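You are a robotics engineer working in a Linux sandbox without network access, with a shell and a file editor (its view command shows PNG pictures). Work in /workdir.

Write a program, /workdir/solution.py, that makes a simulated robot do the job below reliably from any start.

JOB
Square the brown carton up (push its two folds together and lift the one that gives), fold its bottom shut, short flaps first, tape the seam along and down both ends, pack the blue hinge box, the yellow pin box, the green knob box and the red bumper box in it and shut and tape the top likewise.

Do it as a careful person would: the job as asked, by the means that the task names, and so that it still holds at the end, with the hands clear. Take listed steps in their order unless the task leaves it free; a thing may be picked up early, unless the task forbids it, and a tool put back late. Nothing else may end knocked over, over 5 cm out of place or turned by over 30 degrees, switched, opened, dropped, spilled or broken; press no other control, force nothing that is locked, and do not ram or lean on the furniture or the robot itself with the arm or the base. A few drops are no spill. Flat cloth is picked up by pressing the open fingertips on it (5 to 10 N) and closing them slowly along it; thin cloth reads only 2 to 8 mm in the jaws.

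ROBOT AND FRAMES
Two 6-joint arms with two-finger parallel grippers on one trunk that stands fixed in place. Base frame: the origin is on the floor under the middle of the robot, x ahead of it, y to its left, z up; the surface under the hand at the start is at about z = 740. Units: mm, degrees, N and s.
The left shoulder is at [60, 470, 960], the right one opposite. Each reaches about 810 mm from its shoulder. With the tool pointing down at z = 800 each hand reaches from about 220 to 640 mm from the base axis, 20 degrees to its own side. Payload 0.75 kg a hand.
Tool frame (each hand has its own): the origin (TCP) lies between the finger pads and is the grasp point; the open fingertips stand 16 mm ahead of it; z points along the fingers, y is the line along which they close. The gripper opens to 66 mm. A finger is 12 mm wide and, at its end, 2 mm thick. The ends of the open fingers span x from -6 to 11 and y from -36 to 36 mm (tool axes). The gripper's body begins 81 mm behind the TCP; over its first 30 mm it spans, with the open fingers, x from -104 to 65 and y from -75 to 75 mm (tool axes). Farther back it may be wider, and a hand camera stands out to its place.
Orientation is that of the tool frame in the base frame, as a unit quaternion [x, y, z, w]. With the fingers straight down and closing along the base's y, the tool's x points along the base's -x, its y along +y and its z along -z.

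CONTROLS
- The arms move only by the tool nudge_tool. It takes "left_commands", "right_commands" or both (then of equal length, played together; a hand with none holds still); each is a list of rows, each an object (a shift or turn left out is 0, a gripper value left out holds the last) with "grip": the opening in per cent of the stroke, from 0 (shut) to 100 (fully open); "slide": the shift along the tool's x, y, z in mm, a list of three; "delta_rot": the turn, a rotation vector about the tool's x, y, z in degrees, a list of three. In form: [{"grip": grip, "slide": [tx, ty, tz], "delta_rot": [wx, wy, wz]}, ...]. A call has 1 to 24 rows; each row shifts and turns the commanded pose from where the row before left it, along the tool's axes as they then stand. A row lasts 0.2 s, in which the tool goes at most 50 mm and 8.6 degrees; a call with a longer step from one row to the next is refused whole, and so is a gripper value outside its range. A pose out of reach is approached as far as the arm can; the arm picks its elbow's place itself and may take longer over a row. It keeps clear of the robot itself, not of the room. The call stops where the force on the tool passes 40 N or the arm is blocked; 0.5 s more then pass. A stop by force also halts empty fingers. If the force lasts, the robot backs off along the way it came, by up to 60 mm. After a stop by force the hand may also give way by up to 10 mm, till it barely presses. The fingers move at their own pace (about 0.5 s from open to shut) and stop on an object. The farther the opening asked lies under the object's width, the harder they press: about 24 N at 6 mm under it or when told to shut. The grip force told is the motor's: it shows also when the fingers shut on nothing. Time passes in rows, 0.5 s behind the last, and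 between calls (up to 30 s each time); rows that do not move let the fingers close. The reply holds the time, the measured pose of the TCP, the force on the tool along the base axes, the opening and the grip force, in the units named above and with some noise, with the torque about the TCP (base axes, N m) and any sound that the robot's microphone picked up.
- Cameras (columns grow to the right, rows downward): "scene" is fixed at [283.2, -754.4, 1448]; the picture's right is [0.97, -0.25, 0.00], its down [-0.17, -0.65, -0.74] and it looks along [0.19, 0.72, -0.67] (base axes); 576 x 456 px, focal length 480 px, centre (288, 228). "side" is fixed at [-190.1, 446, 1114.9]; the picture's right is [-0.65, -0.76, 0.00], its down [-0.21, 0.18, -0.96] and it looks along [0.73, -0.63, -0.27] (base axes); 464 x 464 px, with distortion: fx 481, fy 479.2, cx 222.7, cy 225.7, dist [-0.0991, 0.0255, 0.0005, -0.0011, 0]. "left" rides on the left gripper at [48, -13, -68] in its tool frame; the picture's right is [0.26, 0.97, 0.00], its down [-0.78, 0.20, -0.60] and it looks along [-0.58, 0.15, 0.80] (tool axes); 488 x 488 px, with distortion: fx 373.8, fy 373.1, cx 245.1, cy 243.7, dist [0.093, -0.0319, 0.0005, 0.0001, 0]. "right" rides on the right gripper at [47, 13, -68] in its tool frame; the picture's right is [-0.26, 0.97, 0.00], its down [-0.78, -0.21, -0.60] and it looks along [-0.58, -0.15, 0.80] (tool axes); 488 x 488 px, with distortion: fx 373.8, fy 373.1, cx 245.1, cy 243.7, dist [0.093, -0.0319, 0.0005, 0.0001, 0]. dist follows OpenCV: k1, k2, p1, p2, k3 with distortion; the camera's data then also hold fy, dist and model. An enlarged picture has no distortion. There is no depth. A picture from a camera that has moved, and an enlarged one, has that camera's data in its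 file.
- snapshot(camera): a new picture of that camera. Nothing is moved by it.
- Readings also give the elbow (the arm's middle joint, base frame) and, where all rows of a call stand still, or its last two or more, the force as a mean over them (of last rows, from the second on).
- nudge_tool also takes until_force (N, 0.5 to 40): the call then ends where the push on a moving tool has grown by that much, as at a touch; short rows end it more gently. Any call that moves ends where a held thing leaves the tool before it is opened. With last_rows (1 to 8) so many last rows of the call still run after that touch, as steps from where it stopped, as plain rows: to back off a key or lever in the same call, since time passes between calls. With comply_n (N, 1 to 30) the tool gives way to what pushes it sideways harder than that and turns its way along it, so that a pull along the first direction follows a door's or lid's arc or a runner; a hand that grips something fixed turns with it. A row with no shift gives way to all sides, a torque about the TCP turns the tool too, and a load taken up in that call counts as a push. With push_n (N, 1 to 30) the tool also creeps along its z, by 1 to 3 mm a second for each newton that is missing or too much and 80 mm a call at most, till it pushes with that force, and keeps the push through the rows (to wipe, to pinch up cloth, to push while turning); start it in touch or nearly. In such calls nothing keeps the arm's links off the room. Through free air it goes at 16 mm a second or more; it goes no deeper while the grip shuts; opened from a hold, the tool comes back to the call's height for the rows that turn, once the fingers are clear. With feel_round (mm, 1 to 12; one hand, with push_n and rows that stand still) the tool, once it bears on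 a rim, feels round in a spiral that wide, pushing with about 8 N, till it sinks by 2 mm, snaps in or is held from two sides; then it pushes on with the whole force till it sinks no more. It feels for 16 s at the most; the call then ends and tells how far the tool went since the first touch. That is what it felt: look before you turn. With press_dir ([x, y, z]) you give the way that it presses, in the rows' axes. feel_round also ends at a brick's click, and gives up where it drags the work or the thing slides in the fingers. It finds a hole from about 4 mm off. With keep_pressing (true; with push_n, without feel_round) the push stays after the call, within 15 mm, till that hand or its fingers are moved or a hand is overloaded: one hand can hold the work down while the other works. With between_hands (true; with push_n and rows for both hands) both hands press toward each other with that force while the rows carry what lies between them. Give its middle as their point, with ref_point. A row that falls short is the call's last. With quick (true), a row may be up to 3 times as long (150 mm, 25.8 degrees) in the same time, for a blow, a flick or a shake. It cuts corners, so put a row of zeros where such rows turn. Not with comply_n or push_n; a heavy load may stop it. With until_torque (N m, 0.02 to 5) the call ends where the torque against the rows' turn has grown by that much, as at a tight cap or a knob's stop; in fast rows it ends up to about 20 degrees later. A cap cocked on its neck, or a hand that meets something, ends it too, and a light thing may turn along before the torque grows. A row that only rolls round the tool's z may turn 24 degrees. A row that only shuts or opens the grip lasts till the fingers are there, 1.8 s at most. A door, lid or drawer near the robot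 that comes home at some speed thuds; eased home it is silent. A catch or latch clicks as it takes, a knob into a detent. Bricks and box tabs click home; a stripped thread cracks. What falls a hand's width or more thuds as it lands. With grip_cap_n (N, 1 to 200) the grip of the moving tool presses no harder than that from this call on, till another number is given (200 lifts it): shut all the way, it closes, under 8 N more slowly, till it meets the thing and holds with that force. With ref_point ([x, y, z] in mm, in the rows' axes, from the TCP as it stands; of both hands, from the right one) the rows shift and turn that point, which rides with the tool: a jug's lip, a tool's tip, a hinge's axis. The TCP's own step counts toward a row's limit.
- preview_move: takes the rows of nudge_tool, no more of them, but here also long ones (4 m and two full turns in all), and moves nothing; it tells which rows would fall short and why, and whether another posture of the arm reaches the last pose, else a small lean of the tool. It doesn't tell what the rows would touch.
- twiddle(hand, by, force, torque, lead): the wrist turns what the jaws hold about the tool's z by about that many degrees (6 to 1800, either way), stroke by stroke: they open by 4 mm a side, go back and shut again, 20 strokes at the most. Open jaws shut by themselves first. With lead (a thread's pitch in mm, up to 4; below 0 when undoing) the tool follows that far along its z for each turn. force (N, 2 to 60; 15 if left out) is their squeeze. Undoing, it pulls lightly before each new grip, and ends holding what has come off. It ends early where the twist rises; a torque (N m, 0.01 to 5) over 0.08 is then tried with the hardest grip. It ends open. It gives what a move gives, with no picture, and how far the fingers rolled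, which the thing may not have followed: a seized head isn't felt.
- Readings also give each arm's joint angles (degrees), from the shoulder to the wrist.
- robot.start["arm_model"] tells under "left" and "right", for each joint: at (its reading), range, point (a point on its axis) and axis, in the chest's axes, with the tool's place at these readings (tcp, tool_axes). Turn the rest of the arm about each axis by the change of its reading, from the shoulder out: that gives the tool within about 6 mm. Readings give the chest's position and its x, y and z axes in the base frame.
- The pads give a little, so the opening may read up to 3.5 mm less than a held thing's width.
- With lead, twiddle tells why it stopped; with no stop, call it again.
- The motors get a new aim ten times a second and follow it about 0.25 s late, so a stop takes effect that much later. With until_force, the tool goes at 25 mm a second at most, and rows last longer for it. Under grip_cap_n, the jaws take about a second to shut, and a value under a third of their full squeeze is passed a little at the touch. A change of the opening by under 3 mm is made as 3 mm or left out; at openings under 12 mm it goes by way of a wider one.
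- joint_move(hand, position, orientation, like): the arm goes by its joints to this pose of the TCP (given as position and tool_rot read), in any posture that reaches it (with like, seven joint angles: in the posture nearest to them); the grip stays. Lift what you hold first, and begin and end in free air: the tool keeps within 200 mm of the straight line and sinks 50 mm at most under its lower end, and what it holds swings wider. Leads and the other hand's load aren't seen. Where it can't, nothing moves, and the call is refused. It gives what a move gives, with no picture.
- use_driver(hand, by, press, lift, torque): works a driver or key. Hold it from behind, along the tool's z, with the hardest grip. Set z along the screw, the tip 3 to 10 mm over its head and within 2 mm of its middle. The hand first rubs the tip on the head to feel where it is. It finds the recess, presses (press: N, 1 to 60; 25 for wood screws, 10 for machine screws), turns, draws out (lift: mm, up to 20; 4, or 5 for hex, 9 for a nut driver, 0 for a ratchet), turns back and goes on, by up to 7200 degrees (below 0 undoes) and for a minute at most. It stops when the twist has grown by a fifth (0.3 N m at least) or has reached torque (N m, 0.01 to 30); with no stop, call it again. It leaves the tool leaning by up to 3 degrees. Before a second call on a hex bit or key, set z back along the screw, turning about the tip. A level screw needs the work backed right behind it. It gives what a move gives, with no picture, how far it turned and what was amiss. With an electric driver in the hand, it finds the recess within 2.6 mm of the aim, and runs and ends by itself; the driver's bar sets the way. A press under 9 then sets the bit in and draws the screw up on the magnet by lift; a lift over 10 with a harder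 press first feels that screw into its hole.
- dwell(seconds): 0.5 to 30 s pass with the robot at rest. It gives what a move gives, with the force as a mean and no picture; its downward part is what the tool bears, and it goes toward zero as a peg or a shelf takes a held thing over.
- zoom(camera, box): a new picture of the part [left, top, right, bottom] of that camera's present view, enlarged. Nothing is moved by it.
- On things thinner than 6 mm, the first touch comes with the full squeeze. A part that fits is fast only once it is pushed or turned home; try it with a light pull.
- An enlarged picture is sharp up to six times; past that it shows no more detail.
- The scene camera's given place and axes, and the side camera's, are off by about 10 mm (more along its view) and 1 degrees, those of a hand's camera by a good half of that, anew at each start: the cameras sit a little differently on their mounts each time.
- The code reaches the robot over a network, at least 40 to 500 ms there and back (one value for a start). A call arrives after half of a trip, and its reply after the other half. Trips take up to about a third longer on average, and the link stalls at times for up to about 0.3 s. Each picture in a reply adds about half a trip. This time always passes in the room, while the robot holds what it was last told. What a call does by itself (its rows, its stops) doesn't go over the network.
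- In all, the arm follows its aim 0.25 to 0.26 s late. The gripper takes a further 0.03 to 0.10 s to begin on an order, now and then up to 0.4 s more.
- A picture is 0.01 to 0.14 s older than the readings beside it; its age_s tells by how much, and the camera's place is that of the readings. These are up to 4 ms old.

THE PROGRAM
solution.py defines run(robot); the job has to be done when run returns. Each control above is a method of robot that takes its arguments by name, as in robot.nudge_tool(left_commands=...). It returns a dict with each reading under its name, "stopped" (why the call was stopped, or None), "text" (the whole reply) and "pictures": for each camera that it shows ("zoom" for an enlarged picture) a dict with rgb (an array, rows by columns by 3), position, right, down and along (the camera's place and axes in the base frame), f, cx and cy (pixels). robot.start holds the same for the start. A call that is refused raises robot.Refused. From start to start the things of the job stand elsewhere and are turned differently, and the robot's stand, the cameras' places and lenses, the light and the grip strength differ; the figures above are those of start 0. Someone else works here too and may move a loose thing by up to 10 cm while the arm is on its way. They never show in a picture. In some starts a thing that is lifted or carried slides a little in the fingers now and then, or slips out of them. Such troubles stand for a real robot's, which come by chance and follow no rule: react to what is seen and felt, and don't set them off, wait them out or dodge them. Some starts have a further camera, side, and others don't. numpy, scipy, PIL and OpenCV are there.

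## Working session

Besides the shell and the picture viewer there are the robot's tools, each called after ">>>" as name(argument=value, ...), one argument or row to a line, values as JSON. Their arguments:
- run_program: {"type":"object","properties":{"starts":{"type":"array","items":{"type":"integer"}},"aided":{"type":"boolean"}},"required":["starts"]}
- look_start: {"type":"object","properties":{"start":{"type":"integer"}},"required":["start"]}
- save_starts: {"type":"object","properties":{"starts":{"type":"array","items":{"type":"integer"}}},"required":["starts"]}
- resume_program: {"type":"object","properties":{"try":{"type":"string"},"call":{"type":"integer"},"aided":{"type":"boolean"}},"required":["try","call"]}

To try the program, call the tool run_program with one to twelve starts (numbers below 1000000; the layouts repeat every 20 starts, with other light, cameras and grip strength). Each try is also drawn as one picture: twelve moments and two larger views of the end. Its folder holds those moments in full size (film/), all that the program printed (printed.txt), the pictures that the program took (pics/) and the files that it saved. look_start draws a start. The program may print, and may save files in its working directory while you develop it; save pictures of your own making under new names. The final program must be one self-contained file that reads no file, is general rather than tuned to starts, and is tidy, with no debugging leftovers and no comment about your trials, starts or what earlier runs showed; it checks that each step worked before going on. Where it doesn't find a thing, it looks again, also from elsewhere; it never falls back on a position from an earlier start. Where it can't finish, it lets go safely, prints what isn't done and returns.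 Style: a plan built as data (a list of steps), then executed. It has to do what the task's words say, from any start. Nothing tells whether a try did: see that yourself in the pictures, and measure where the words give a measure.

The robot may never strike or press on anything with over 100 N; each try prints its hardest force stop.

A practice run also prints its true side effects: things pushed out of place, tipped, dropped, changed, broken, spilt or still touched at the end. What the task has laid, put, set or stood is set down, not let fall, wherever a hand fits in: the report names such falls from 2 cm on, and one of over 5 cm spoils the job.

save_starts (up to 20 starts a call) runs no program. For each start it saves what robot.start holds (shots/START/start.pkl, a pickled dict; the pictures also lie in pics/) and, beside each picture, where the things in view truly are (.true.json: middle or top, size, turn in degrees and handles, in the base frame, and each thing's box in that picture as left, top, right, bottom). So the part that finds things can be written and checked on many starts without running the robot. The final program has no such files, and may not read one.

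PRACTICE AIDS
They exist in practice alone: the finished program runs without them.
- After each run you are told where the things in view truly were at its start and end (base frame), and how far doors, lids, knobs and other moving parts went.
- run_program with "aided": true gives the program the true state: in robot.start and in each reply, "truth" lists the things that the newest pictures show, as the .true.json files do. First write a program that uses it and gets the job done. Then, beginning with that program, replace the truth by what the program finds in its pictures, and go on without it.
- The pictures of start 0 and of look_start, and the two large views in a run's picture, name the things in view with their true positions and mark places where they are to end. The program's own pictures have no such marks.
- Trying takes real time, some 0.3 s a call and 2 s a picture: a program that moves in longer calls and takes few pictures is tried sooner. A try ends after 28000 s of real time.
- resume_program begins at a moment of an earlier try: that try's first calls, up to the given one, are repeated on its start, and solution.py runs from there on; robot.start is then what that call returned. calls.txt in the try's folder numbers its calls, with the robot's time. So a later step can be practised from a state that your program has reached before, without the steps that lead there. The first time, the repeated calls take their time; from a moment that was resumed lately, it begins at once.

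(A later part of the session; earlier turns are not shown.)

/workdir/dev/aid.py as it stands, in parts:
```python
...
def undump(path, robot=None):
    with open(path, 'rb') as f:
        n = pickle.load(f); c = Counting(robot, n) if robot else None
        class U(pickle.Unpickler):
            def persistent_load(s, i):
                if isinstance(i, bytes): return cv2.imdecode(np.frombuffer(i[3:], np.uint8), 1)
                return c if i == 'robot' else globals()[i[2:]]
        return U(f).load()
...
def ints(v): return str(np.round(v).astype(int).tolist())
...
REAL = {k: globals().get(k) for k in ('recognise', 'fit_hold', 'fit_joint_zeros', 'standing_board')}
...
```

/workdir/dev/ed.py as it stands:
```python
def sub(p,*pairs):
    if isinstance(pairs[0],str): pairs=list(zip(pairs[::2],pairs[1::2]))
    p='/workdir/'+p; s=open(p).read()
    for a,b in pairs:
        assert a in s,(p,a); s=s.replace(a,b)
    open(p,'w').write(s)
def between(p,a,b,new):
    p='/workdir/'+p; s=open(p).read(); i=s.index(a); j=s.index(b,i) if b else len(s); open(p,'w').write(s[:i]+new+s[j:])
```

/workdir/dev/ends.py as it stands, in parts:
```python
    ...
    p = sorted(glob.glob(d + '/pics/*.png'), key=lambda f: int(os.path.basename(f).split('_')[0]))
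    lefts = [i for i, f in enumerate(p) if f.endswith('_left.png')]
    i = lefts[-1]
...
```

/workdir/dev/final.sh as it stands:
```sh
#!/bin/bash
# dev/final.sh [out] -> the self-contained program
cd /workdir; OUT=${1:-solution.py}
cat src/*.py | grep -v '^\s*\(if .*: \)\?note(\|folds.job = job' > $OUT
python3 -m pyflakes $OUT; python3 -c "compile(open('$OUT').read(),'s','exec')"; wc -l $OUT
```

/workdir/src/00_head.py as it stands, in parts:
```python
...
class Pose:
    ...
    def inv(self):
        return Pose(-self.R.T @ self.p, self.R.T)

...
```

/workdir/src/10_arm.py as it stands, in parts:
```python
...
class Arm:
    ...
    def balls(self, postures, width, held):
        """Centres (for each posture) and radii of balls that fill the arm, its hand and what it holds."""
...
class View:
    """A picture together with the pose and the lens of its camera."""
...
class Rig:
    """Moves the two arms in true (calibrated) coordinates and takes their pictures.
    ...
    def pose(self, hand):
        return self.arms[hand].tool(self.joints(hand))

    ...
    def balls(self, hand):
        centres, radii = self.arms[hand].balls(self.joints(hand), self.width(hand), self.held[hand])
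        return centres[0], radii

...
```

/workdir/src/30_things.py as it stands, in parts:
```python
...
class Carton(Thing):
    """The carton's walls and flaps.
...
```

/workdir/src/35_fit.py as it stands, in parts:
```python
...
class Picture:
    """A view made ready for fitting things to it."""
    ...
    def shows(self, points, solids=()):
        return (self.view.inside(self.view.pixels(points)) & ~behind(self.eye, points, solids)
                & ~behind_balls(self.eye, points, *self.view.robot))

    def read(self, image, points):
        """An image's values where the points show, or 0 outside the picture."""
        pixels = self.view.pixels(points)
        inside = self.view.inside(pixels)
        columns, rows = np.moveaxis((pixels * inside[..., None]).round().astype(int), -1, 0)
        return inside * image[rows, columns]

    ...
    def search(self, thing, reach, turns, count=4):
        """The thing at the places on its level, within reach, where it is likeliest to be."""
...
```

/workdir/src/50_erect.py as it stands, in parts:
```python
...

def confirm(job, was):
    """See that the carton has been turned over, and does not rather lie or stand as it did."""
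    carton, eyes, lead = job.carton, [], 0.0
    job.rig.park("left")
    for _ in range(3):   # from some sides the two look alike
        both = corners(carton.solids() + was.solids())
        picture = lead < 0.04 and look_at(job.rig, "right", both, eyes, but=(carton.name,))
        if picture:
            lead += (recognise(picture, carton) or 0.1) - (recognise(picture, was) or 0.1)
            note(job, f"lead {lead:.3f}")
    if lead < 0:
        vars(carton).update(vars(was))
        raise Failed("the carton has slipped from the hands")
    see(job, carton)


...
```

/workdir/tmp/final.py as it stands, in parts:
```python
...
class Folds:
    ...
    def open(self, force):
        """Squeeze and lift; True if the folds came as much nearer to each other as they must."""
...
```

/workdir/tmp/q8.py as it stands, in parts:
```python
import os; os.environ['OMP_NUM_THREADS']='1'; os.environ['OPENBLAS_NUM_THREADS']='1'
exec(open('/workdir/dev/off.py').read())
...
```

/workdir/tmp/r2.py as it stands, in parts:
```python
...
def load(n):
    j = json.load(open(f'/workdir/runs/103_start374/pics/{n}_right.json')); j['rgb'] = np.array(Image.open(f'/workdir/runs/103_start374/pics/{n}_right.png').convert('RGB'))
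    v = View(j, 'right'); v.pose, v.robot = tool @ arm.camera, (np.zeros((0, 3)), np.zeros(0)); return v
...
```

View /workdir/tmp/b.png

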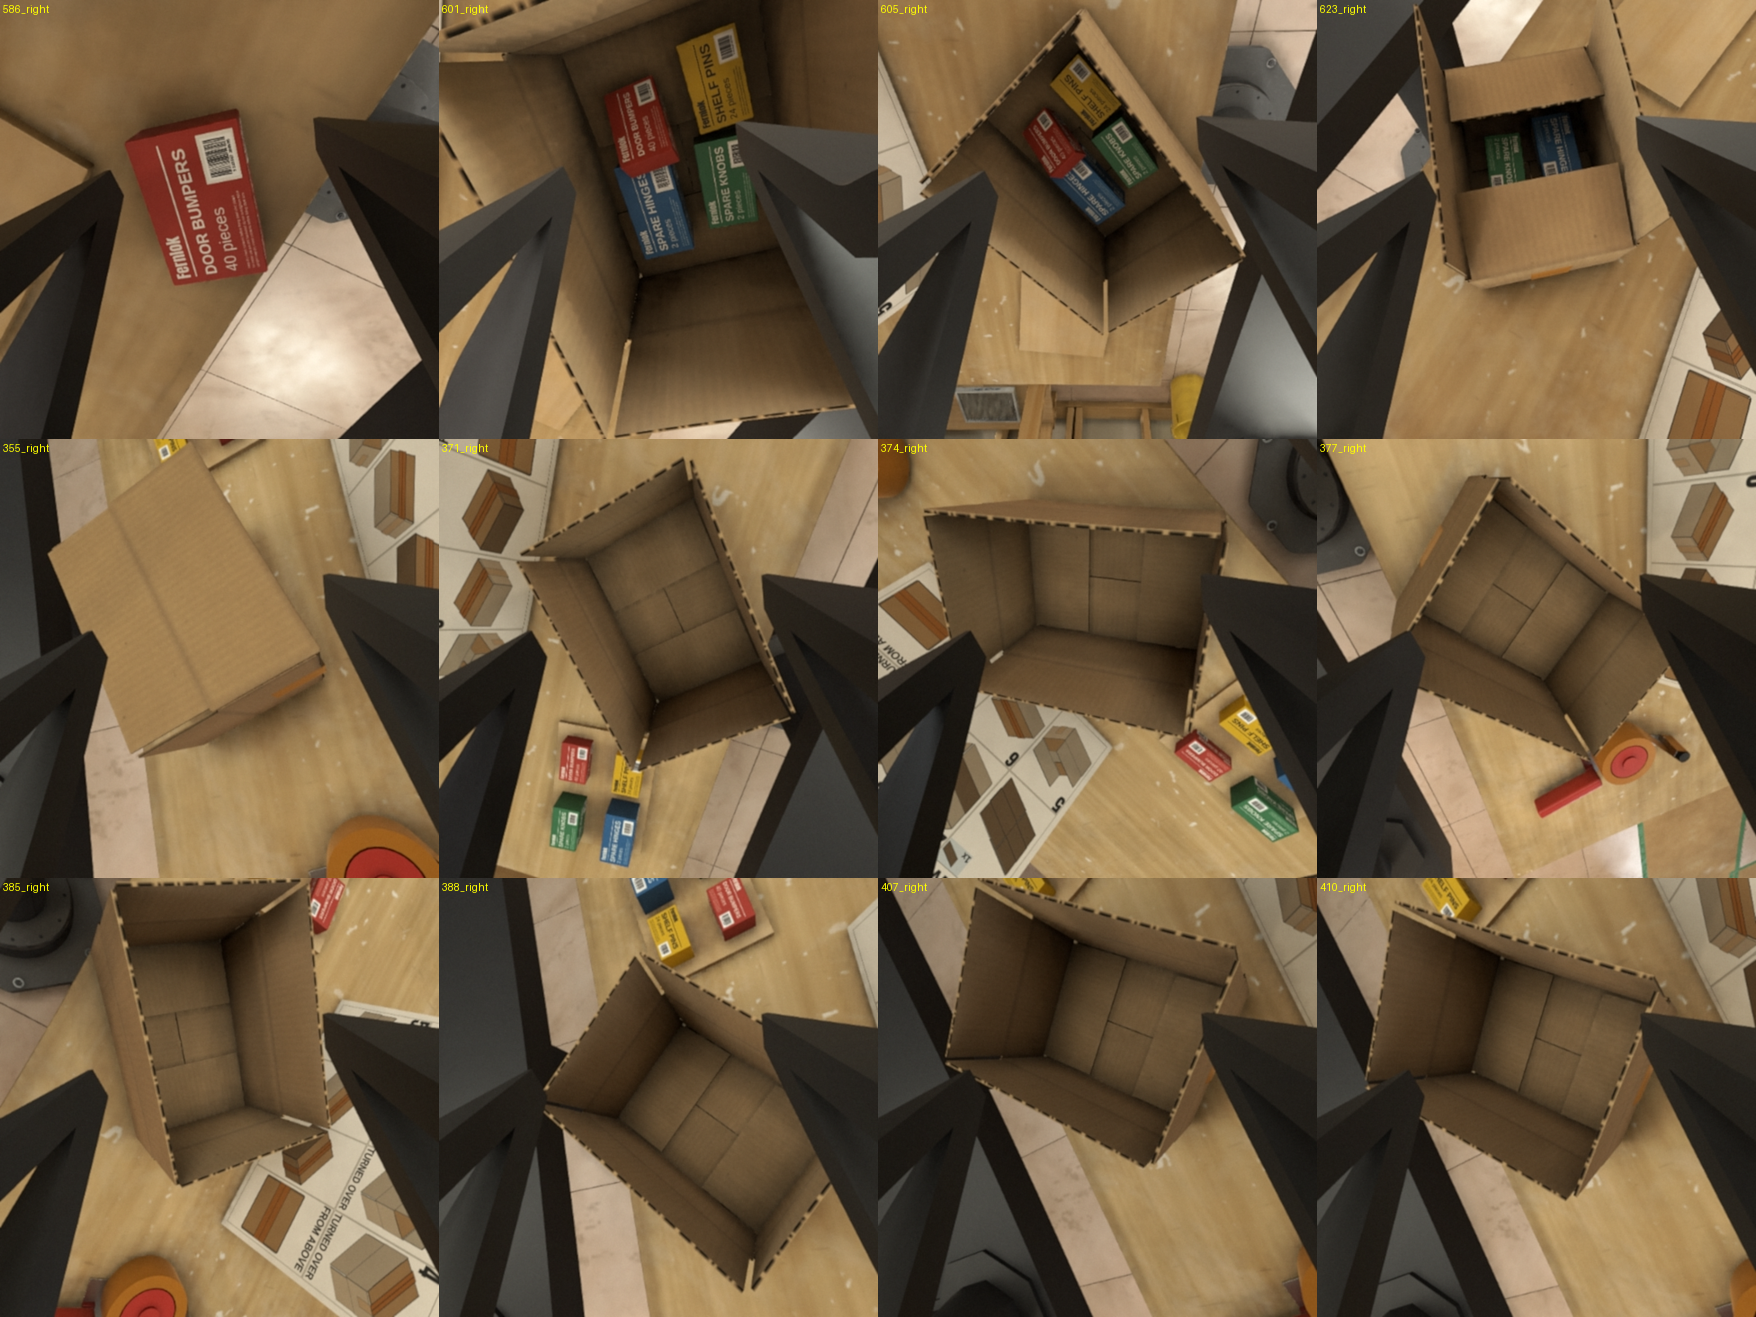

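```bash
cd /workdir && sed -n '231,290p' src/50_erect.py | cut -c1-150; cat > tmp/q12.py <<'E'
import glob,os,json,numpy as np
for d in ('runs/121_start1403','runs/121_start1424'):
    p=[f for f in sorted(glob.glob(d+'/pics/*.png'),key=lambda f:int(os.path.basename(f).split('_')[0])) if not os.path.basename(f).startswith('000')]
    c=[l.split() for l in open(d+'/calls.txt') if 'snapshot' in l]
    print(d,[(os.path.basename(f)[:-4],int(l[0]),round(float(l[1]))) for f,l in zip(p,c) if 320<int(os.path.basename(f).split('_')[0])<432])
E
python3 tmp/q12.py; ls runs/121_start1403/film; cat > tmp/q13.py <<'E'
exec(open('/workdir/dev/off.py').read())
import json
job,_=undump('/workdir/runs/104_start605/18.ck'); up=job.carton
job2,_=undump('/workdir/runs/104_start605/17.ck'); side=job2.carton
print('up',up.pose.p,up.pose.yaw,'side',side.pose.p,side.pose.yaw)
for n in (355,371,374,377,385,388,391,407,410,421):
    f=f'/workdir/runs/121_start1403/pics/{n}_right'
    j=json.load(open(f+'.json')); j['rgb']=np.array(Image.open(f+'.png').convert('RGB'))
    v=View(j,'right'); v.robot=(np.zeros((0,3)),np.zeros(0)); P=Picture(v); out=[]
    for c in (copy(up),copy(side)):
        q=REAL['recognise'](P,c); out.append(f'{q:.2f} {ints(c.pose.p)} {c.pose.yaw:.0f}')
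    print(n,*out,sep=' | ')
E
timeout 400 python3 tmp/q13.py
```

```text
def stand_up(job, goal):
    """Stand the open tube on its top flaps."""
    was, start = copy(job.carton), job.carton.pose
    if not was.lying:
        return
    swung = [Pose((start + 85 * Z).toward(goal + 35 * Z, share).p, start.toward(goal, share).R)
             for share in (0.2, 0.5, 0.8, 1)]
    path = [start, start + 40 * Z, *swung, goal + 8 * Z, goal]
    carry(job, path, (-22, 0), (0, 180), np.zeros(len(path)), 6, 66)
    job.carton.pose = goal
    confirm(job, was)


def drag(job, goal):
    """Pinch the standing near flap and drag the carton to its place."""
    rig, carton = job.rig, job.carton
    for _ in range(3):
        shift, twist = carton.pose.gap(goal)
        if shift < 12 and twist < 4:
            return
        path = [carton.pose.toward(goal, share) for share in np.linspace(0, 1, 7)]
        flap = Pose((0, Carton.FLANK - Carton.CARD / 2, Carton.LONG_CREASE), rx(carton.upper[Carton.NEAR]))
        pinches = [flap @ Pose((Carton.FLAP - 8) * Z, axes(-Z, x=s * X)) for s in (1, -1)]
        pinch = max(pinches, key=lambda pinch: rig.arms["right"].room([pose @ pinch for pose in path]))
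        poses = [pose @ pinch for pose in path]
        rig.grip("right", 40)
        rig.travel("right", poses[0].back(60), *poses)
        rig.move("right", poses[0], step=12)
        rig.grip("right", 0, grip_cap_n=14)
        note(job, "pinched")
        rig.move("right", *[pose + 2 * Z for pose in poses], poses[-1], step=10, swing=4)
        rig.grip("right", 40, grip_cap_n=200)
        rig.move("right", poses[-1].back(60), step=15)
        carton.pose = path[-1]
        see(job, job.carton)
    raise Failed("the carton does not follow the hand")


def tip_over(job, goal):
    """Lay the carton, shut end up, on its far wall, so that its open end faces the robot.

    The hands roll the way that it would swing by itself, and their fingers stay on the walls if it does.
    """
    carton = job.carton
    was, start = copy(carton), carton.pose
    if was.lying:
        return
    swung = [placed(*(start.p + share * (goal.p - start.p))[:2], TABLE + height,
                    start.yaw + min(1, 1.6 * share) * wrap(goal.yaw - start.yaw), roll)
             for share, height, roll in ((0.1, 156, 12), (0.35, 180, 35), (0.6, 184, 60), (0.8, 152, 80), (1, 112, 90))]
    path = [start, *swung, goal @ Pose(R=rx(180))]
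    carry(job, path, (46, 14), (-40, -30), (18, 15, 5, 0, 6, 12, 12), 14, 34)
    carton.pose, carton.upper, carton.lower, carton.taped = goal, np.zeros(4), 90.0, False
    confirm(job, was)


def raise_up(job, goal):
    """Pinch the lying carton's upper flap and roll the carton onto its bottom."""
    rig, carton = job.rig, job.carton
    was, start, ways = copy(carton), carton.pose, []
runs/121_start1403 [('321_right', 276, 626), ('325_left', 280, 634), ('329_right', 284, 642), ('352_right', 305, 698), ('355_right', 308, 704), ('371_right', 323, 737), ('374_right', 326, 745), ('377_right', 329, 755), ('385_right', 336, 769), ('388_right', 339, 776), ('391_right', 342, 781), ('407_right', 357, 814), ('410_right', 360, 820), ('421_right', 371, 842), ('426_left', 375, 850), ('430_left', 379, 860)]
runs/121_start1424 [('327_right', 284, 609), ('332_left', 288, 616), ('336_right', 292, 625), ('361_right', 315, 682), ('364_right', 318, 687), ('380_right', 333, 721), ('383_right', 336, 727), ('386_right', 339, 733), ('390_left', 343, 740), ('394_left', 347, 749), ('400_left', 352, 758), ('414_right', 366, 781), ('423_right', 375, 791)]
00_0s.png
01_55s.png
02_91s.png
03_166s.png
04_235s.png
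05_372s.png
06_519s.png
07_758s.png
08_894s.png
09_1106s.png
10_1296s.png
11_1552s.png
up [ 401.6 -218.1  792.4] 129.72248549809348 side [ 438.7 -219.4  827.3] 105.06379883298672
355 | 0.00 [402, -218, 792] 130 | 0.17 [425, -225, 827] 104
371 | 0.16 [413, -207, 792] 128 | 0.17 [430, -156, 827] 128
374 | 0.14 [414, -212, 792] 128 | 0.13 [454, -185, 828] 128
377 | 0.16 [398, -207, 792] 128 | 0.00 [439, -219, 827] 105
385 | 0.20 [391, -221, 792] 128 | 0.19 [395, -136, 825] 128
388 | 0.15 [382, -216, 792] 129 | 0.13 [481, -110, 827] 130
391 | 0.21 [383, -209, 792] 129 | 0.18 [409, -164, 828] 129
407 | 0.20 [417, -188, 792] 128 | 0.17 [441, -145, 828] 128
410 | 0.18 [417, -186, 792] 128 | 0.15 [431, -157, 828] 127
421 | 0.16 [401, -215, 792] 129 | 0.19 [398, -132, 827] 128
```

```bash
cd /workdir && grep -l "slipped from the hands" runs/*/printed.txt | tr '\n' ' '; echo; grep -h "slipped from the hands" runs/*/printed.txt | sort | uniq -c; python3 - <<'E'
import glob,re,collections
D=collections.defaultdict(list)
for f in glob.glob('/workdir/runs/*/notes.txt'):
    step=None;L=[]
    for l in list(open(f))+['== end']:
        if l.startswith('=='):
            if L: D[step].append((L[-1],len(L)))
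            step=l.strip()[5:];L=[]
        m=re.search(r' lead (-?[\d.]+)',l)
        if m: L.append(float(m.group(1)))
for k,v in D.items(): print(k,len(v),sorted(v)[:10])
E
sed -n '287,315p' src/50_erect.py | cut -c1-150
```

```text
runs/093_start5/printed.txt runs/103_start416/printed.txt runs/113_start836/printed.txt runs/114_start920/printed.txt runs/121_start1403/printed.txt 
      1 Could not stand it bottom up: the carton has slipped from the hands.
      4 Could not stand it on its bottom: the carton has slipped from the hands.
stand it bottom up 25 [(0.044, 1), (0.049, 1), (0.051, 1), (0.051, 2), (0.052, 1), (0.057, 1), (0.06, 1), (0.066, 1), (0.068, 1), (0.069, 1)]
 lay the carton on its side 19 [(0.044, 1), (0.049, 1), (0.052, 1), (0.052, 1), (0.064, 2), (0.065, 1), (0.067, 2), (0.068, 1), (0.072, 1), (0.073, 1)]
 stand it on its bottom 17 [(0.013, 3), (0.022, 3), (0.038, 3), (0.04, 3), (0.043, 1), (0.044, 1), (0.045, 1), (0.045, 3), (0.049, 1), (0.053, 1)]
def raise_up(job, goal):
    """Pinch the lying carton's upper flap and roll the carton onto its bottom."""
    rig, carton = job.rig, job.carton
    was, start, ways = copy(carton), carton.pose, []
    if not was.lying:
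        return
    for camera, slant, bend in product((1, -1), (0, 20, 40, -20), (0, 15)):
        poses = []
        for share in np.linspace(0, 1, 9):
            tilt = 90 * (1 - share)
            pose = placed(*(start.p + share * (goal.p - start.p))[:2],
                          TABLE + Carton.FLANK * sin(tilt) + (Carton.LID + 1.6) * cos(tilt),
                          start.yaw + share * wrap(goal.yaw - start.yaw), -tilt)
            crease = Pose((0, Carton.CARD / 2 - Carton.FLANK, Carton.LONG_CREASE), rx(bend * (1 - share)))
            poses.append(pose @ crease @ Pose(76 * Z, ry(-slant) @ axes(-Z, x=camera * X)))
        room = rig.ease("right", [poses[0].back(40), *poses], but=("carton",))
        ways.append((min(25, room) - 0.1 * (bend + abs(slant)), poses))
    poses = max(ways, key=lambda way: way[0])[1]
    rig.grip("right", 66)
    rig.travel("right", poses[0].back(40), *poses)
    rig.move("right", poses[0], step=10)
    rig.grip("right", 0, grip_cap_n=20)
    note(job, "pinched")
    with suppress(Stopped):
        rig.move("right", *poses[1:], step=12, swing=4)
    rig.grip("right", 40, grip_cap_n=200)
    rig.move("right", rig.aimed("right").back(60), step=15)
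    carton.pose = goal
    confirm(job, was)
```

```bash
cd /workdir && grep -n "^class Picture" -A78 src/35_fit.py | cut -d- -f2- | cut -c1-150; grep -n "def redness" -A8 src/35_fit.py | cut -c1-150; grep -n "def painted" -A8 src/35_fit.py | cut -c1-150; grep -n "^class Carton" -A22 src/30_things.py | cut -c1-150; grep -n "def lying" -B1 -A4 src/30_things.py; grep -n "def sides" -A8 src/30_things.py | cut -c1-150
```

```text
41:class Picture:
    """A view made ready for fitting things to it."""
    BEARINGS = 12   # of the edges that the coarse search tells apart

    def __init__(self, view):
        self.view, self.eye = view, view.pose.p
        red, green, blue = cv2.split(np.log(cv2.GaussianBlur(view.rgb.astype(np.float32), (0, 0), 0.8) + 14))
        self.colours = np.dstack([(red + green + blue) / 3, 2 * (red - green), green - blue])
        self.tints = np.argmin([np.hypot(red - green - a, green - blue - b) for a, b in TINTS.values()], axis=0)

    def shows(self, points, solids=()):
        return (self.view.inside(self.view.pixels(points)) & ~behind(self.eye, points, solids)
                & ~behind_balls(self.eye, points, *self.view.robot))

    def read(self, image, points):
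        """An image's values where the points show, or 0 outside the picture."""
        pixels = self.view.pixels(points)
        inside = self.view.inside(pixels)
        columns, rows = np.moveaxis((pixels * inside[..., None]).round().astype(int), -1, 0)
        return inside * image[rows, columns]

    def painted(self, points, tint):
        """Whether the picture has this tint where the points show."""
        return self.read(self.tints == list(TINTS).index(tint), points)

    @cached_property
    def glow(self):
        """From 0 to 1, how plainly each pixel is red, and how plainly it is red or has the tape's colour."""
        warmth = self.colours[..., 1] / 2
        red = np.clip((warmth - self.colours[..., 2] - 0.08) / 0.15, 0, 1)
        either = np.maximum(red, np.clip((warmth - np.median(warmth) - 0.05) / 0.12, 0, 1))
        return [cv2.GaussianBlur(image, (0, 0), 2) for image in (red, either)]

    def redness(self, points):
        return sample(self.colours[..., 1], self.view.pixels(points))

    def pieces(self, thing, length=26):
        """A thing's lines, cut into pieces of so many pixels: the number of each one's line, and shares along it."""
        lines = thing.lines()
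        ends = self.view.pixels(lines)
        counts = np.clip(np.round(np.linalg.norm(ends[:, 1] - ends[:, 0], axis=-1) / length + 0.2), 0, 20).astype(int)
        line = np.repeat(np.arange(len(lines)), counts)
        before = np.arange(len(line)) - np.searchsorted(line, line)
        return line, (before[:, None] + np.linspace(0.06, 0.94, 8)) / counts[line, None]

    def shown_pieces(self, thing):
        line, shares = self.pieces(thing)
        shown = self.shows(on_lines(thing.lines()[line], shares[:, [0, 3, 7]]).reshape(-1, 3), thing.body())
        return line[shown.reshape(-1, 3).all(1)], shares[shown.reshape(-1, 3).all(1)]

    def profiles(self, pixels, reach):
        """For each piece, how much an edge stands out at each half pixel to its side."""
        offsets, normals = np.arange(-reach - 8, reach + 8.1, 0.5), normals_of(pixels)[:, None, None]
        sides = [cv2.remap(self.colours, np.float32(pixels[:, None] + (offsets[:, None, None] + side) * normals
                                                    ).reshape(len(pixels), -1, 2),
                           None, cv2.INTER_LINEAR, borderMode=cv2.BORDER_REPLICATE) for side in (1, -1)]
        plain = strength((sides[0] - sides[1]).reshape(len(pixels), len(offsets), -1, 3).mean(2))
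        gain = gaussian_filter1d(plain, reach / 4, axis=1) - gaussian_filter1d(plain, 12 + reach, axis=1)
        return gain * (np.abs(offsets) <= reach)

    def quality(self, thing, reach=3):
        """How well a thing's lines lie on the picture's edges; about 0.2 where it truly is."""
        line, shares = self.shown_pieces(thing)
        if len(line) < 6:
            return 0.0
        gain = self.profiles(self.view.pixels(on_lines(thing.lines()[line], shares)), reach)
        spots = thing.spots()[self.shows(thing.spots())]
        paint = self.painted(spots, thing.tint).sum() / (len(spots) + 0.1)
        return gain[:, gain.shape[1] // 2].sum() / (len(line) + 10) * min(1, paint / 0.35)

    def evidence(self, thing, change, reach):
        """How far each piece of the changed thing moves with a further change, and its profile; None if few show."""
        line, shares = self.shown_pieces(thing.moved(change))
        if len(line) < 6:
            return None
        pixels, *others = [self.view.pixels(on_lines(thing.moved(change + step).lines()[line], shares))
                           for step in [0, *np.diag(thing.spread() / 50)]]
        return 50 * ((others - pixels).mean(2) * normals_of(pixels)).sum(-1), self.profiles(pixels, reach)

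74:    def redness(self, points):
75-        return sample(self.colours[..., 1], self.view.pixels(points))
76-
77-    def pieces(self, thing, length=26):
78-        """A thing's lines, cut into pieces of so many pixels: the number of each one's line, and shares along it."""
79-        lines = thing.lines()
80-        ends = self.view.pixels(lines)
81-        counts = np.clip(np.round(np.linalg.norm(ends[:, 1] - ends[:, 0], axis=-1) / length + 0.2), 0, 20).astype(int)
82-        line = np.repeat(np.arange(len(lines)), counts)
62:    def painted(self, points, tint):
63-        """Whether the picture has this tint where the points show."""
64-        return self.read(self.tints == list(TINTS).index(tint), points)
65-
66-    @cached_property
67-    def glow(self):
68-        """From 0 to 1, how plainly each pixel is red, and how plainly it is red or has the tape's colour."""
69-        warmth = self.colours[..., 1] / 2
70-        red = np.clip((warmth - self.colours[..., 2] - 0.08) / 0.15, 0, 1)
78:class Carton(Thing):
79-    """The carton's walls and flaps.
80-
81-    Its frame lies in the middle of the walls: z toward the end that is worked on,
82-    x toward the left (short) wall, y toward the near (long) wall.
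83-    """
84-    SIDES = LEFT, NEAR, RIGHT, FAR = range(4)
85-    SHORT = [LEFT, RIGHT]
86-    HALF_LENGTH, HALF_WIDTH, CARD = 120.0, 85.0, 3.5   # the first two to the walls' inner faces
87-    LONG_CREASE, SHORT_CREASE, FLAP = 50.6, 47.0, 85.5
88-    END = HALF_LENGTH + CARD            # outer face of a short wall
89-    FLANK = HALF_WIDTH + CARD           # outer face of a long wall
90-    LID = LONG_CREASE + CARD / 2        # outer face of a shut end
91-    FLOOR = -SHORT_CREASE + CARD / 2    # inner face of the shut lower end
92-    RIM = LONG_CREASE + FLAP            # edge of an unfolded long flap
93-    FLAT = 88.0                         # the skew of the flat carton
94-    name, tint, turns, plain = "carton", "brown", range(-48, 49, 6), 0.125
95-    taped = False                       # its upper end
96-
97-    def __init__(self, pose, skew=0.0, upper=(0, 0, 0, 0), lower=0.0):
98-        super().__init__(pose)
99-        self.skew = skew
100-        self.upper, self.lower = vec(*upper), lower   # how far the flaps are folded in; 90 where they are held flat
121-    @property
122:    def lying(self):
123-        return self.pose.R[2, 1] < -0.7
124-
125-    def rest(self):
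126-        self.skew = self.FLAT if self.skew > 84 else self.skew
64:    def sides(self):
65-        """The ways in which it may lie, the likeliest first."""
66-        return [self]
67-
68-    def rest(self):
69-        """Take out what a fit has added, but the thing cannot have."""
70-
71-    def moved(self, change):
72-        """A copy, shifted and turned about its origin by so much along the base's axes."""
--
267:    def sides(self):
268-        tumbled = Box(self.name, self.size[[0, 2, 1]], self.seat)
269-        tumbled.pose = self.pose
270-        return [self, tumbled] if self.fallen else [self]
271-
272-
273-BOXES = [("blue hinge box", (95, 50, 40), (30, -36)),
274-         ("yellow pin box", (70, 45, 30), (-62, 34)),
275-         ("green knob box", (80, 45, 40), (28, 35)),
```

```bash
cd /workdir && cat > tmp/q14.py <<'E'
import os; os.environ['OMP_NUM_THREADS']='1'; os.environ['OPENBLAS_NUM_THREADS']='1'
exec(open('/workdir/dev/off.py').read())
import json; cv2.setNumThreads(1)
job,_=undump('/workdir/runs/104_start605/18.ck'); up=job.carton
job2,_=undump('/workdir/runs/104_start605/17.ck'); side=job2.carton
arm=job.rig.arms['right']; cs,rs=job.rig.balls('right'); own=(job.rig.pose('right')@arm.camera).inv()(cs[:8]),rs[:8]
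def stats(P,c):
    pts=c.pose([(x,-Carton.FLANK,z) for x in range(-90,91,10) for z in range(-30,111,10)]).reshape(19,15,3)
    ok=P.shows(pts.reshape(-1,3)).reshape(19,15); v=np.where(ok,P.read(P.colours[...,0],pts),np.nan)
    s=v[ok]; d=np.abs(np.r_[np.diff(v,axis=0).ravel(),np.diff(v,axis=1).ravel()]); d=d[~np.isnan(d)]
    return (ok.mean(),np.subtract(*np.percentile(s,(75,25))),np.median(d),np.percentile(d,75)) if len(d)>20 else (0,0,0,0)
for d in sorted(glob.glob('/workdir/runs/11[348]_start*')+glob.glob('/workdir/runs/121_start*'))[int(sys.argv[1])::2]:
    p=[f for f in sorted(glob.glob(d+'/pics/*.png'),key=lambda f:int(os.path.basename(f).split('_')[0])) if not os.path.basename(f).startswith('000')]
    t=[float(l.split()[1]) for l in open(d+'/calls.txt') if 'snapshot' in l]
    L=[i for i,f in enumerate(p) if f.endswith('_left.png')]
    pairs=[(a,b) for a,b in zip(L,L[1:]) if 5<=b-a<=18 and 450<t[a]<900 and t[b]-t[a]>100 and max(np.diff(t[a:b]))>40]
    if not pairs: continue
    a,b=pairs[-1] if len(pairs)==1 else min(pairs,key=lambda ab:abs(t[ab[0]]-620)); g=0; n=0
    for i in range(a+1,b):
        if t[i]-t[i-1]>24: g+=1; n=0
        n+=1
        if g not in (1,2) or n>3: continue
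        j=json.load(open(p[i][:-3]+'json')); j['rgb']=np.array(Image.open(p[i]).convert('RGB'))
        v=View(j,'right'); v.robot=(v.pose(own[0]),own[1]); P=Picture(v); c=copy(side); q=REAL['recognise'](P,c)
        print(os.path.basename(d),os.path.basename(p[i])[:-4],'lying' if g==1 else 'up',f'{q:.3f}',*[f'{x:.3f}' for x in stats(P,c)],flush=True)
E
(timeout 500 python3 tmp/q14.py 0 > tmp/q14a.txt 2>&1 &) ; timeout 500 python3 tmp/q14.py 1 > tmp/q14b.txt 2>&1; sleep 8; cat tmp/q14a.txt tmp/q14b.txt > tmp/q14.txt; python3 - <<'E'
import numpy as np
R=[l.split() for l in open('/workdir/tmp/q14.txt') if len(l.split())==8]
print(len(R),len({r[0] for r in R}))
for k in ('lying','up'):
    A=np.array([[float(x) for x in r[3:]] for r in R if r[2]==k]); A=A[A[:,0]>0]
    print(k,len(A)); 
    for n,c in zip(('q','seen','iqr','med','p75'),A.T): print('  ',n,np.round(np.percentile(c,(0,5,25,50,75,95,100)),3))
print([ (r[0],r[1],r[5],r[7]) for r in R if r[2]=='lying' and float(r[3])>0 and float(r[5])>0.1][:12])
print([ (r[0],r[1],r[5],r[7]) for r in R if r[2]=='up' and float(r[3])>0 and float(r[5])<0.12][:12])
E
```

```text
205 43
lying 84
   q [0.126 0.13  0.151 0.172 0.187 0.208 0.225]
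   seen [0.547 0.906 0.992 1.    1.    1.    1.   ]
   iqr [0.019 0.022 0.028 0.039 0.049 0.065 0.305]
   med [0.008 0.009 0.01  0.011 0.012 0.017 0.036]
   p75 [0.015 0.016 0.018 0.019 0.021 0.031 0.11 ]
up 98
   q [0.126 0.13  0.147 0.156 0.169 0.192 0.226]
   seen [0.509 0.747 0.933 0.993 1.    1.    1.   ]
   iqr [0.047 0.228 0.292 0.33  0.474 0.703 0.92 ]
   med [0.012 0.047 0.056 0.062 0.07  0.076 0.08 ]
   p75 [0.022 0.099 0.119 0.132 0.143 0.167 0.198]
[('114_start878', '367_right', '0.122', '0.047'), ('114_start1025', '370_right', '0.305', '0.110'), ('114_start1025', '373_right', '0.106', '0.090'), ('121_start1340', '347_right', '0.152', '0.057')]
[('114_start1046', '402_right', '0.047', '0.022'), ('114_start1046', '405_right', '0.054', '0.022')]
```

```bash
cd /workdir; cmp solution.py final_v5.py && echo "solution.py = v5"; grep -E "114_start1046|114_start1025|121_start1403|113_start836|114_start920" tmp/q14.txt
```

```text
solution.py = v5
114_start1046 375_right lying 0.000 1.000 0.076 0.018 0.035
114_start1046 379_right lying 0.000 0.000 0.000 0.000 0.000
114_start1046 402_right up 0.154 1.000 0.047 0.012 0.022
114_start1046 405_right up 0.129 1.000 0.054 0.013 0.022
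114_start920 381_right lying 0.000 1.000 0.026 0.013 0.025
114_start920 385_right lying 0.132 0.926 0.023 0.012 0.021
114_start920 399_right up 0.148 0.989 0.296 0.052 0.107
114_start920 402_right up 0.178 0.853 0.285 0.053 0.111
114_start920 406_right up 0.130 1.000 0.232 0.043 0.089
121_start1403 352_right lying 0.172 1.000 0.029 0.009 0.016
121_start1403 355_right lying 0.172 0.989 0.029 0.009 0.017
121_start1403 371_right up 0.168 1.000 0.417 0.066 0.135
121_start1403 374_right up 0.159 0.958 0.317 0.056 0.120
121_start1403 377_right up 0.000 1.000 0.250 0.052 0.127
113_start836 370_right lying 0.128 1.000 0.038 0.010 0.019
113_start836 373_right lying 0.128 0.989 0.042 0.011 0.021
113_start836 388_right up 0.000 1.000 0.297 0.080 0.164
113_start836 391_right up 0.179 0.926 0.605 0.065 0.128
113_start836 394_right up 0.155 0.937 0.250 0.053 0.111
114_start1025 367_right lying 0.170 1.000 0.029 0.009 0.016
114_start1025 370_right lying 0.175 0.674 0.305 0.036 0.110
114_start1025 373_right lying 0.163 0.547 0.106 0.030 0.090
114_start1025 388_right up 0.136 0.761 0.305 0.058 0.122
114_start1025 391_right up 0.148 0.989 0.348 0.072 0.137
114_start1025 395_right up 0.167 0.979 0.391 0.064 0.134
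```

```bash
cd /workdir && rm -rf old/src19 && cp -r src old/src19 && cat > tmp/e12.py <<'E'
import sys; sys.path.insert(0,'/workdir/dev')
from ed import *
sub('src/50_erect.py','''def confirm(job, was):''','''def hollow(picture, carton):
    """Whether shaded corners show where this lying carton would have its plain upper wall."""
    wall = carton.pose(list(product(range(-90, 91, 10), [-Carton.FLANK], range(-30, 111, 10))))
    light = np.where(picture.shows(wall), picture.read(picture.colours[..., 0], wall), np.nan).reshape(19, 15)
    steps = np.abs(np.r_[np.diff(light, axis=0).ravel(), np.diff(light, axis=1).ravel()])
    return (steps > 0.04).sum() > (steps <= 0.04).sum()


def confirm(job, was):''','''            lead += (recognise(picture, carton) or 0.1) - (recognise(picture, was) or 0.1)
''','''            turned, unturned = recognise(picture, carton), recognise(picture, was)
            if was.lying and was.lower and hollow(picture, was):
                unturned = 0.0
            lead += (turned or 0.1) - (unturned or 0.1)
''')
E
python3 tmp/e12.py; cat > tmp/q15.py <<'E'
exec(open('/workdir/dev/off.py').read())
import json
job,_=undump('/workdir/runs/104_start605/18.ck'); up=job.carton
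job2,_=undump('/workdir/runs/104_start605/17.ck'); side=job2.carton
print('lower',side.lower,undump('/workdir/runs/104_start605/02.ck')[0].carton.lower)
arm=job.rig.arms['right']; cs,rs=job.rig.balls('right'); own=(job.rig.pose('right')@arm.camera).inv()(cs[:8]),rs[:8]
recognise=REAL['recognise']; note=lambda *a:None; see=lambda *a:None; Rig.park=lambda *a:None
for d,ns,what in (('121_start1403',(371,374,377),'up'),('113_start836',(388,391,394),'up'),('114_start920',(399,402,406),'up'),('121_start1424',(380,383,386),'up'),
                  ('121_start1403',(352,355,355),'lying'),('121_start1424',(361,364,364),'lying'),('114_start1025',(367,370,373),'lying'),('113_start836',(370,373,373),'lying')):
    it=iter(ns); used=[]
    def look_at(*a,**k):
        n=next(it); used.append(n); f=f'/workdir/runs/{d}/pics/{n}_right'
        j=json.load(open(f+'.json')); j['rgb']=np.array(Image.open(f+'.png').convert('RGB'))
        v=View(j,'right'); v.robot=(v.pose(own[0]),own[1]); return Picture(v)
    job.carton=copy(up)
    try: confirm(job,copy(side)); r='upright'
    except Failed: r='slipped'
    print(d,'truly',what,'->',r,used)
E
timeout 300 python3 tmp/q15.py
```

```text
lower 90.0 0.0
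121_start1403 truly up -> upright [371]
113_start836 truly up -> upright [388]
114_start920 truly up -> upright [399]
121_start1424 truly up -> upright [380]
121_start1403 truly lying -> slipped [352, 355, 355]
121_start1424 truly lying -> slipped [361, 364, 364]
114_start1025 truly lying -> slipped [367, 370, 373]
113_start836 truly lying -> slipped [370, 373, 373]
```

```bash
cd /workdir && dev/final.sh 2>&1 | tail -1; python3 dev/unused.py solution.py; echo "--greps"; grep -n "open(\|truth\|note(\|pickle\|TODO" solution.py; awk 'length>120' solution.py | wc -l; cp solution.py final_v6.py; diff final_v5.py final_v6.py
```

```text
2546 solution.py
unused def run 2538
--greps
0
1685a1686,1693
> def hollow(picture, carton):
>     """Whether shaded corners show where this lying carton would have its plain upper wall."""
>     wall = carton.pose(list(product(range(-90, 91, 10), [-Carton.FLANK], range(-30, 111, 10))))
>     light = np.where(picture.shows(wall), picture.read(picture.colours[..., 0], wall), np.nan).reshape(19, 15)
>     steps = np.abs(np.r_[np.diff(light, axis=0).ravel(), np.diff(light, axis=1).ravel()])
>     return (steps > 0.04).sum() > (steps <= 0.04).sum()
> 
> 
1694c1702,1705
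<             lead += (recognise(picture, carton) or 0.1) - (recognise(picture, was) or 0.1)
---
>             turned, unturned = recognise(picture, carton), recognise(picture, was)
>             if was.lying and was.lower and hollow(picture, was):
>                 unturned = 0.0
>             lead += (turned or 0.1) - (unturned or 0.1)
```

>>> run_program(
  starts=[1528,1549,1570,1591,1613,1634,1655,1676,1683,1700,1725,1752],
)

```text
start 1528: the program ran to its end; ended at 1289 s after 693 calls; force stops 0; side effects: none; picture: runs/122_start1528/film.png
truly, at the start (base frame, mm): brown carton middle [413.0, -172.0, 742.0], turned -100.0 degrees; blue hinge box middle [396.0, 189.0, 769.0], turned -90.0 degrees; brown carton inside top [369.0, -164.0, 828.0], turned -100.0 degrees; yellow pin box middle [397.0, 74.0, 764.0], turned -90.0 degrees; green knob box middle [486.0, 189.0, 769.0], turned -90.0 degrees; red bumper box middle [487.0, 74.0, 761.0], turned -90.0 degrees; brown carton left bottom flap middle [330.0, -121.0, 749.0], turned to 0.0 degrees (shut 90.0, open 0.0); brown carton front bottom flap middle [320.0, -155.0, 742.0], turned to 0.0 degrees (shut 90.0, open 0.0); spares board middle [442.0, 134.0, 744.0], turned -90.0 degrees; brown carton left wall middle [419.0, -137.0, 749.0], turned to 2.0 degrees (shut 90.0, open 0.0); brown carton back bottom flap middle [291.0, -323.0, 752.0], turned to 0.0 degrees (shut 90.0, open 0.0); brown carton left top flap middle [508.0, -152.0, 749.0], turned to 0.0 degrees (shut 90.0, open 0.0); brown carton front top flap middle [505.0, -188.0, 742.0], turned to 0.0 degrees (shut 90.0, open 0.0); brown carton back wall middle [384.0, -339.0, 752.0], turned to 178.0 degrees (shut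 90.0, open 0.0); brown carton right bottom flap middle [289.0, -358.0, 745.0], turned to -0.0 degrees (shut 90.0, open 0.0); brown carton right wall middle [378.0, -374.0, 745.0], turned to 2.0 degrees (shut 90.0, open 0.0)
truly, at the end (base frame, mm): brown carton middle [459.0, -146.0, 792.0], turned -51.0 degrees; blue hinge box middle [402.0, -157.0, 767.0], turned -50.0 degrees; brown carton inside top [392.0, -201.0, 748.0], turned -51.0 degrees; yellow pin box middle [408.0, -275.0, 762.0], turned -47.0 degrees; green knob box middle [354.0, -205.0, 766.0], turned -49.0 degrees; red bumper box middle [459.0, -230.0, 760.0], turned -50.0 degrees; red tape gun middle [483.0, -575.0, 769.0], turned 6.0 degrees; brown carton right top flap middle [443.0, -265.0, 839.0], turned to 90.0 degrees (shut 90.0, open 0.0); brown carton right wall middle [471.0, -297.0, 792.0], turned to 88.1 degrees (shut 90.0, open 0.0); brown carton back top flap middle [362.0, -233.0, 843.0], turned to 90.2 degrees (shut 90.0, open 0.0); carton leaflet middle [709.0, -234.0, 873.0], turned -88.0 degrees; brown carton right bottom flap middle [443.0, -265.0, 745.0], turned to 89.7 degrees (shut 90.0, open 0.0); brown carton front top flap middle [426.0, -173.0, 843.0], turned to 90.3 degrees (shut 90.0, open 0.0); brown carton back wall middle [329.0, -260.0, 792.0], turned to 91.9 degrees (shut 90.0, open 0.0); brown carton back bottom flap middle [362.0, -233.0, 742.0], turned to 90.0 degrees (shut 90.0, open 0.0); spares board middle [442.0, 134.0, 744.0], turned -90.0 degrees
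truly, parts that move: brown carton left bottom flap turns from 90 (shut) to 0 (open) degrees: 0 at the start, 0 to 124.5 on the way, 89.7 at the end; brown carton front bottom flap turns from 90 (shut) to 0 (open) degrees: 0 at the start, -0.7 to 90.3 on the way, 90 at the end; brown carton left wall turns from 90 (shut) to 0 (open) degrees: 2 at the start, 2 to 135 on the way, 88.1 at the end; brown carton back bottom flap turns from 90 (shut) to 0 (open) degrees: 0 at the start, -1.6 to 90.3 on the way, 90 at the end; brown carton left top flap turns from 90 (shut) to 0 (open) degrees: 0 at the start, -0.1 to 124.9 on the way, 90 at the end; brown carton front top flap turns from 90 (shut) to 0 (open) degrees: 0 at the start, -4.2 to 90.5 on the way, 90.3 at the end; brown carton back wall turns from 90 (shut) to 0 (open) degrees: 178 at the start, 45 to 178 on the way, 91.9 at the end; brown carton right bottom flap turns from 90 (shut) to 0 (open) degrees: -0 at the start, -0 to 132.6 on the way, 89.7 at the end
Done: the carton is packed and taped at both ends.

start 1549: the program ran to its end; ended at 1323 s after 720 calls; force stops 0; side effects: none; picture: runs/122_start1549/film.png
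truly, at the start (base frame, mm): brown carton middle [419.0, -130.0, 742.0], turned -91.0 degrees; blue hinge box middle [395.0, 188.0, 769.0], turned -91.0 degrees; brown carton inside top [375.0, -129.0, 828.0], turned -91.0 degrees; yellow pin box middle [392.0, 73.0, 764.0], turned -91.0 degrees; green knob box middle [484.0, 186.0, 769.0], turned -91.0 degrees; red bumper box middle [482.0, 71.0, 761.0], turned -91.0 degrees; brown carton front bottom flap middle [326.0, -128.0, 742.0], turned to 0.0 degrees (shut 90.0, open 0.0); brown carton back bottom flap middle [322.0, -298.0, 752.0], turned to 0.0 degrees (shut 90.0, open 0.0); brown carton back wall middle [416.0, -300.0, 752.0], turned to 178.0 degrees (shut 90.0, open 0.0); brown carton left bottom flap middle [330.0, -93.0, 749.0], turned to 0.0 degrees (shut 90.0, open 0.0); brown carton left wall middle [420.0, -95.0, 749.0], turned to 2.0 degrees (shut 90.0, open 0.0); brown carton right bottom flap middle [325.0, -333.0, 745.0], turned to -0.0 degrees (shut 90.0, open 0.0); brown carton right wall middle [415.0, -335.0, 745.0], turned to 2.0 degrees (shut 90.0, open 0.0); brown carton front top flap middle [513.0, -132.0, 742.0], turned to 0.0 degrees (shut 90.0, open 0.0); brown carton back top flap middle [510.0, -301.0, 752.0], turned to 0.0 degrees (shut 90.0, open 0.0); brown carton left top flap middle [510.0, -96.0, 749.0], turned to 0.0 degrees (shut 90.0, open 0.0)
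truly, at the end (base frame, mm): brown carton middle [461.0, -148.0, 792.0], turned -50.0 degrees; blue hinge box middle [404.0, -166.0, 766.0], turned -50.0 degrees; brown carton inside top [394.0, -203.0, 748.0], turned -50.0 degrees; yellow pin box middle [404.0, -275.0, 762.0], turned -46.0 degrees; green knob box middle [355.0, -209.0, 766.0], turned -51.0 degrees; red bumper box middle [459.0, -232.0, 760.0], turned -51.0 degrees; red tape gun middle [482.0, -601.0, 769.0], turned 31.0 degrees; brown carton right top flap middle [446.0, -266.0, 839.0], turned to 90.0 degrees (shut 90.0, open 0.0); brown carton right wall middle [474.0, -299.0, 792.0], turned to 88.2 degrees (shut 90.0, open 0.0); brown carton back top flap middle [364.0, -235.0, 843.0], turned to 90.2 degrees (shut 90.0, open 0.0); brown carton right bottom flap middle [446.0, -266.0, 745.0], turned to 89.7 degrees (shut 90.0, open 0.0); carton leaflet middle [711.0, -227.0, 873.0], turned -95.0 degrees; brown carton front top flap middle [428.0, -175.0, 843.0], turned to 90.3 degrees (shut 90.0, open 0.0); brown carton back wall middle [331.0, -263.0, 792.0], turned to 91.8 degrees (shut 90.0, open 0.0); spares board middle [438.0, 132.0, 744.0], turned -91.0 degrees; brown carton back bottom flap middle [364.0, -235.0, 742.0], turned to 90.0 degrees (shut 90.0, open 0.0)
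truly, parts that move: brown carton front bottom flap turns from 90 (shut) to 0 (open) degrees: 0 at the start, -0.5 to 90.3 on the way, 90 at the end; brown carton back bottom flap turns from 90 (shut) to 0 (open) degrees: 0 at the start, -0.8 to 90.3 on the way, 90 at the end; brown carton back wall turns from 90 (shut) to 0 (open) degrees: 178 at the start, 45 to 178 on the way, 91.8 at the end; brown carton left bottom flap turns from 90 (shut) to 0 (open) degrees: 0 at the start, 0 to 128.5 on the way, 89.7 at the end; brown carton left wall turns from 90 (shut) to 0 (open) degrees: 2 at the start, 2 to 135 on the way, 88.2 at the end; brown carton right bottom flap turns from 90 (shut) to 0 (open) degrees: -0 at the start, -0 to 132.4 on the way, 89.7 at the end; brown carton right wall turns from 90 (shut) to 0 (open) degrees: 2 at the start, 2 to 135 on the way, 88.2 at the end; brown carton front top flap turns from 90 (shut) to 0 (open) degrees: 0 at the start, -2.4 to 90.4 on the way, 90.3 at the end
Could not pack the yellow pin box: stopped in row 1 (left hand): the held thing left the tool; the commanded pose is now the measured one.
Done: the carton is packed and taped at both ends.

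start 1570: the program ran to its end; ended at 1552 s after 694 calls; force stops 0; side effects: none; picture: runs/122_start1570/film.png
truly, at the start (base frame, mm): brown carton middle [415.0, -171.0, 742.0], turned -76.0 degrees; blue hinge box middle [395.0, 180.0, 769.0], turned -90.0 degrees; brown carton inside top [372.0, -181.0, 828.0], turned -76.0 degrees; yellow pin box middle [395.0, 65.0, 764.0], turned -90.0 degrees; green knob box middle [485.0, 180.0, 769.0], turned -90.0 degrees; red bumper box middle [485.0, 65.0, 761.0], turned -90.0 degrees; spares board middle [440.0, 125.0, 744.0], turned -90.0 degrees; brown carton left bottom flap middle [320.0, -158.0, 749.0], turned to 0.0 degrees (shut 90.0, open 0.0); brown carton front bottom flap middle [324.0, -193.0, 742.0], turned to 0.0 degrees (shut 90.0, open 0.0); brown carton left wall middle [407.0, -137.0, 749.0], turned to 2.0 degrees (shut 90.0, open 0.0); brown carton left top flap middle [494.0, -115.0, 749.0], turned to 0.0 degrees (shut 90.0, open 0.0); brown carton front top flap middle [506.0, -148.0, 742.0], turned to 0.0 degrees (shut 90.0, open 0.0); brown carton back bottom flap middle [366.0, -358.0, 752.0], turned to 0.0 degrees (shut 90.0, open 0.0); brown carton back wall middle [457.0, -335.0, 752.0], turned to 178.0 degrees (shut 90.0, open 0.0); brown carton right bottom flap middle [378.0, -391.0, 745.0], turned to -0.0 degrees (shut 90.0, open 0.0)
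truly, at the end (base frame, mm): brown carton middle [460.0, -146.0, 792.0], turned -49.0 degrees; blue hinge box middle [401.0, -161.0, 767.0], turned -48.0 degrees; brown carton inside top [395.0, -203.0, 748.0], turned -49.0 degrees; yellow pin box middle [411.0, -280.0, 762.0], turned -44.0 degrees; green knob box middle [356.0, -206.0, 766.0], turned -50.0 degrees; red bumper box middle [461.0, -233.0, 760.0], turned -50.0 degrees; red tape gun middle [476.0, -577.0, 769.0], turned 0.0 degrees; brown carton right top flap middle [447.0, -265.0, 839.0], turned to 90.0 degrees (shut 90.0, open 0.0); brown carton right wall middle [476.0, -297.0, 792.0], turned to 88.3 degrees (shut 90.0, open 0.0); brown carton back top flap middle [365.0, -235.0, 843.0], turned to 90.2 degrees (shut 90.0, open 0.0); brown carton right bottom flap middle [447.0, -265.0, 745.0], turned to 89.7 degrees (shut 90.0, open 0.0); brown carton front top flap middle [428.0, -175.0, 843.0], turned to 90.3 degrees (shut 90.0, open 0.0); brown carton back wall middle [332.0, -264.0, 792.0], turned to 91.7 degrees (shut 90.0, open 0.0); carton leaflet middle [755.0, -230.0, 873.0], turned -76.0 degrees; brown carton back bottom flap middle [365.0, -235.0, 742.0], turned to 90.0 degrees (shut 90.0, open 0.0); brown carton left top flap middle [346.0, -145.0, 839.0], turned to 90.0 degrees (shut 90.0, open 0.0)
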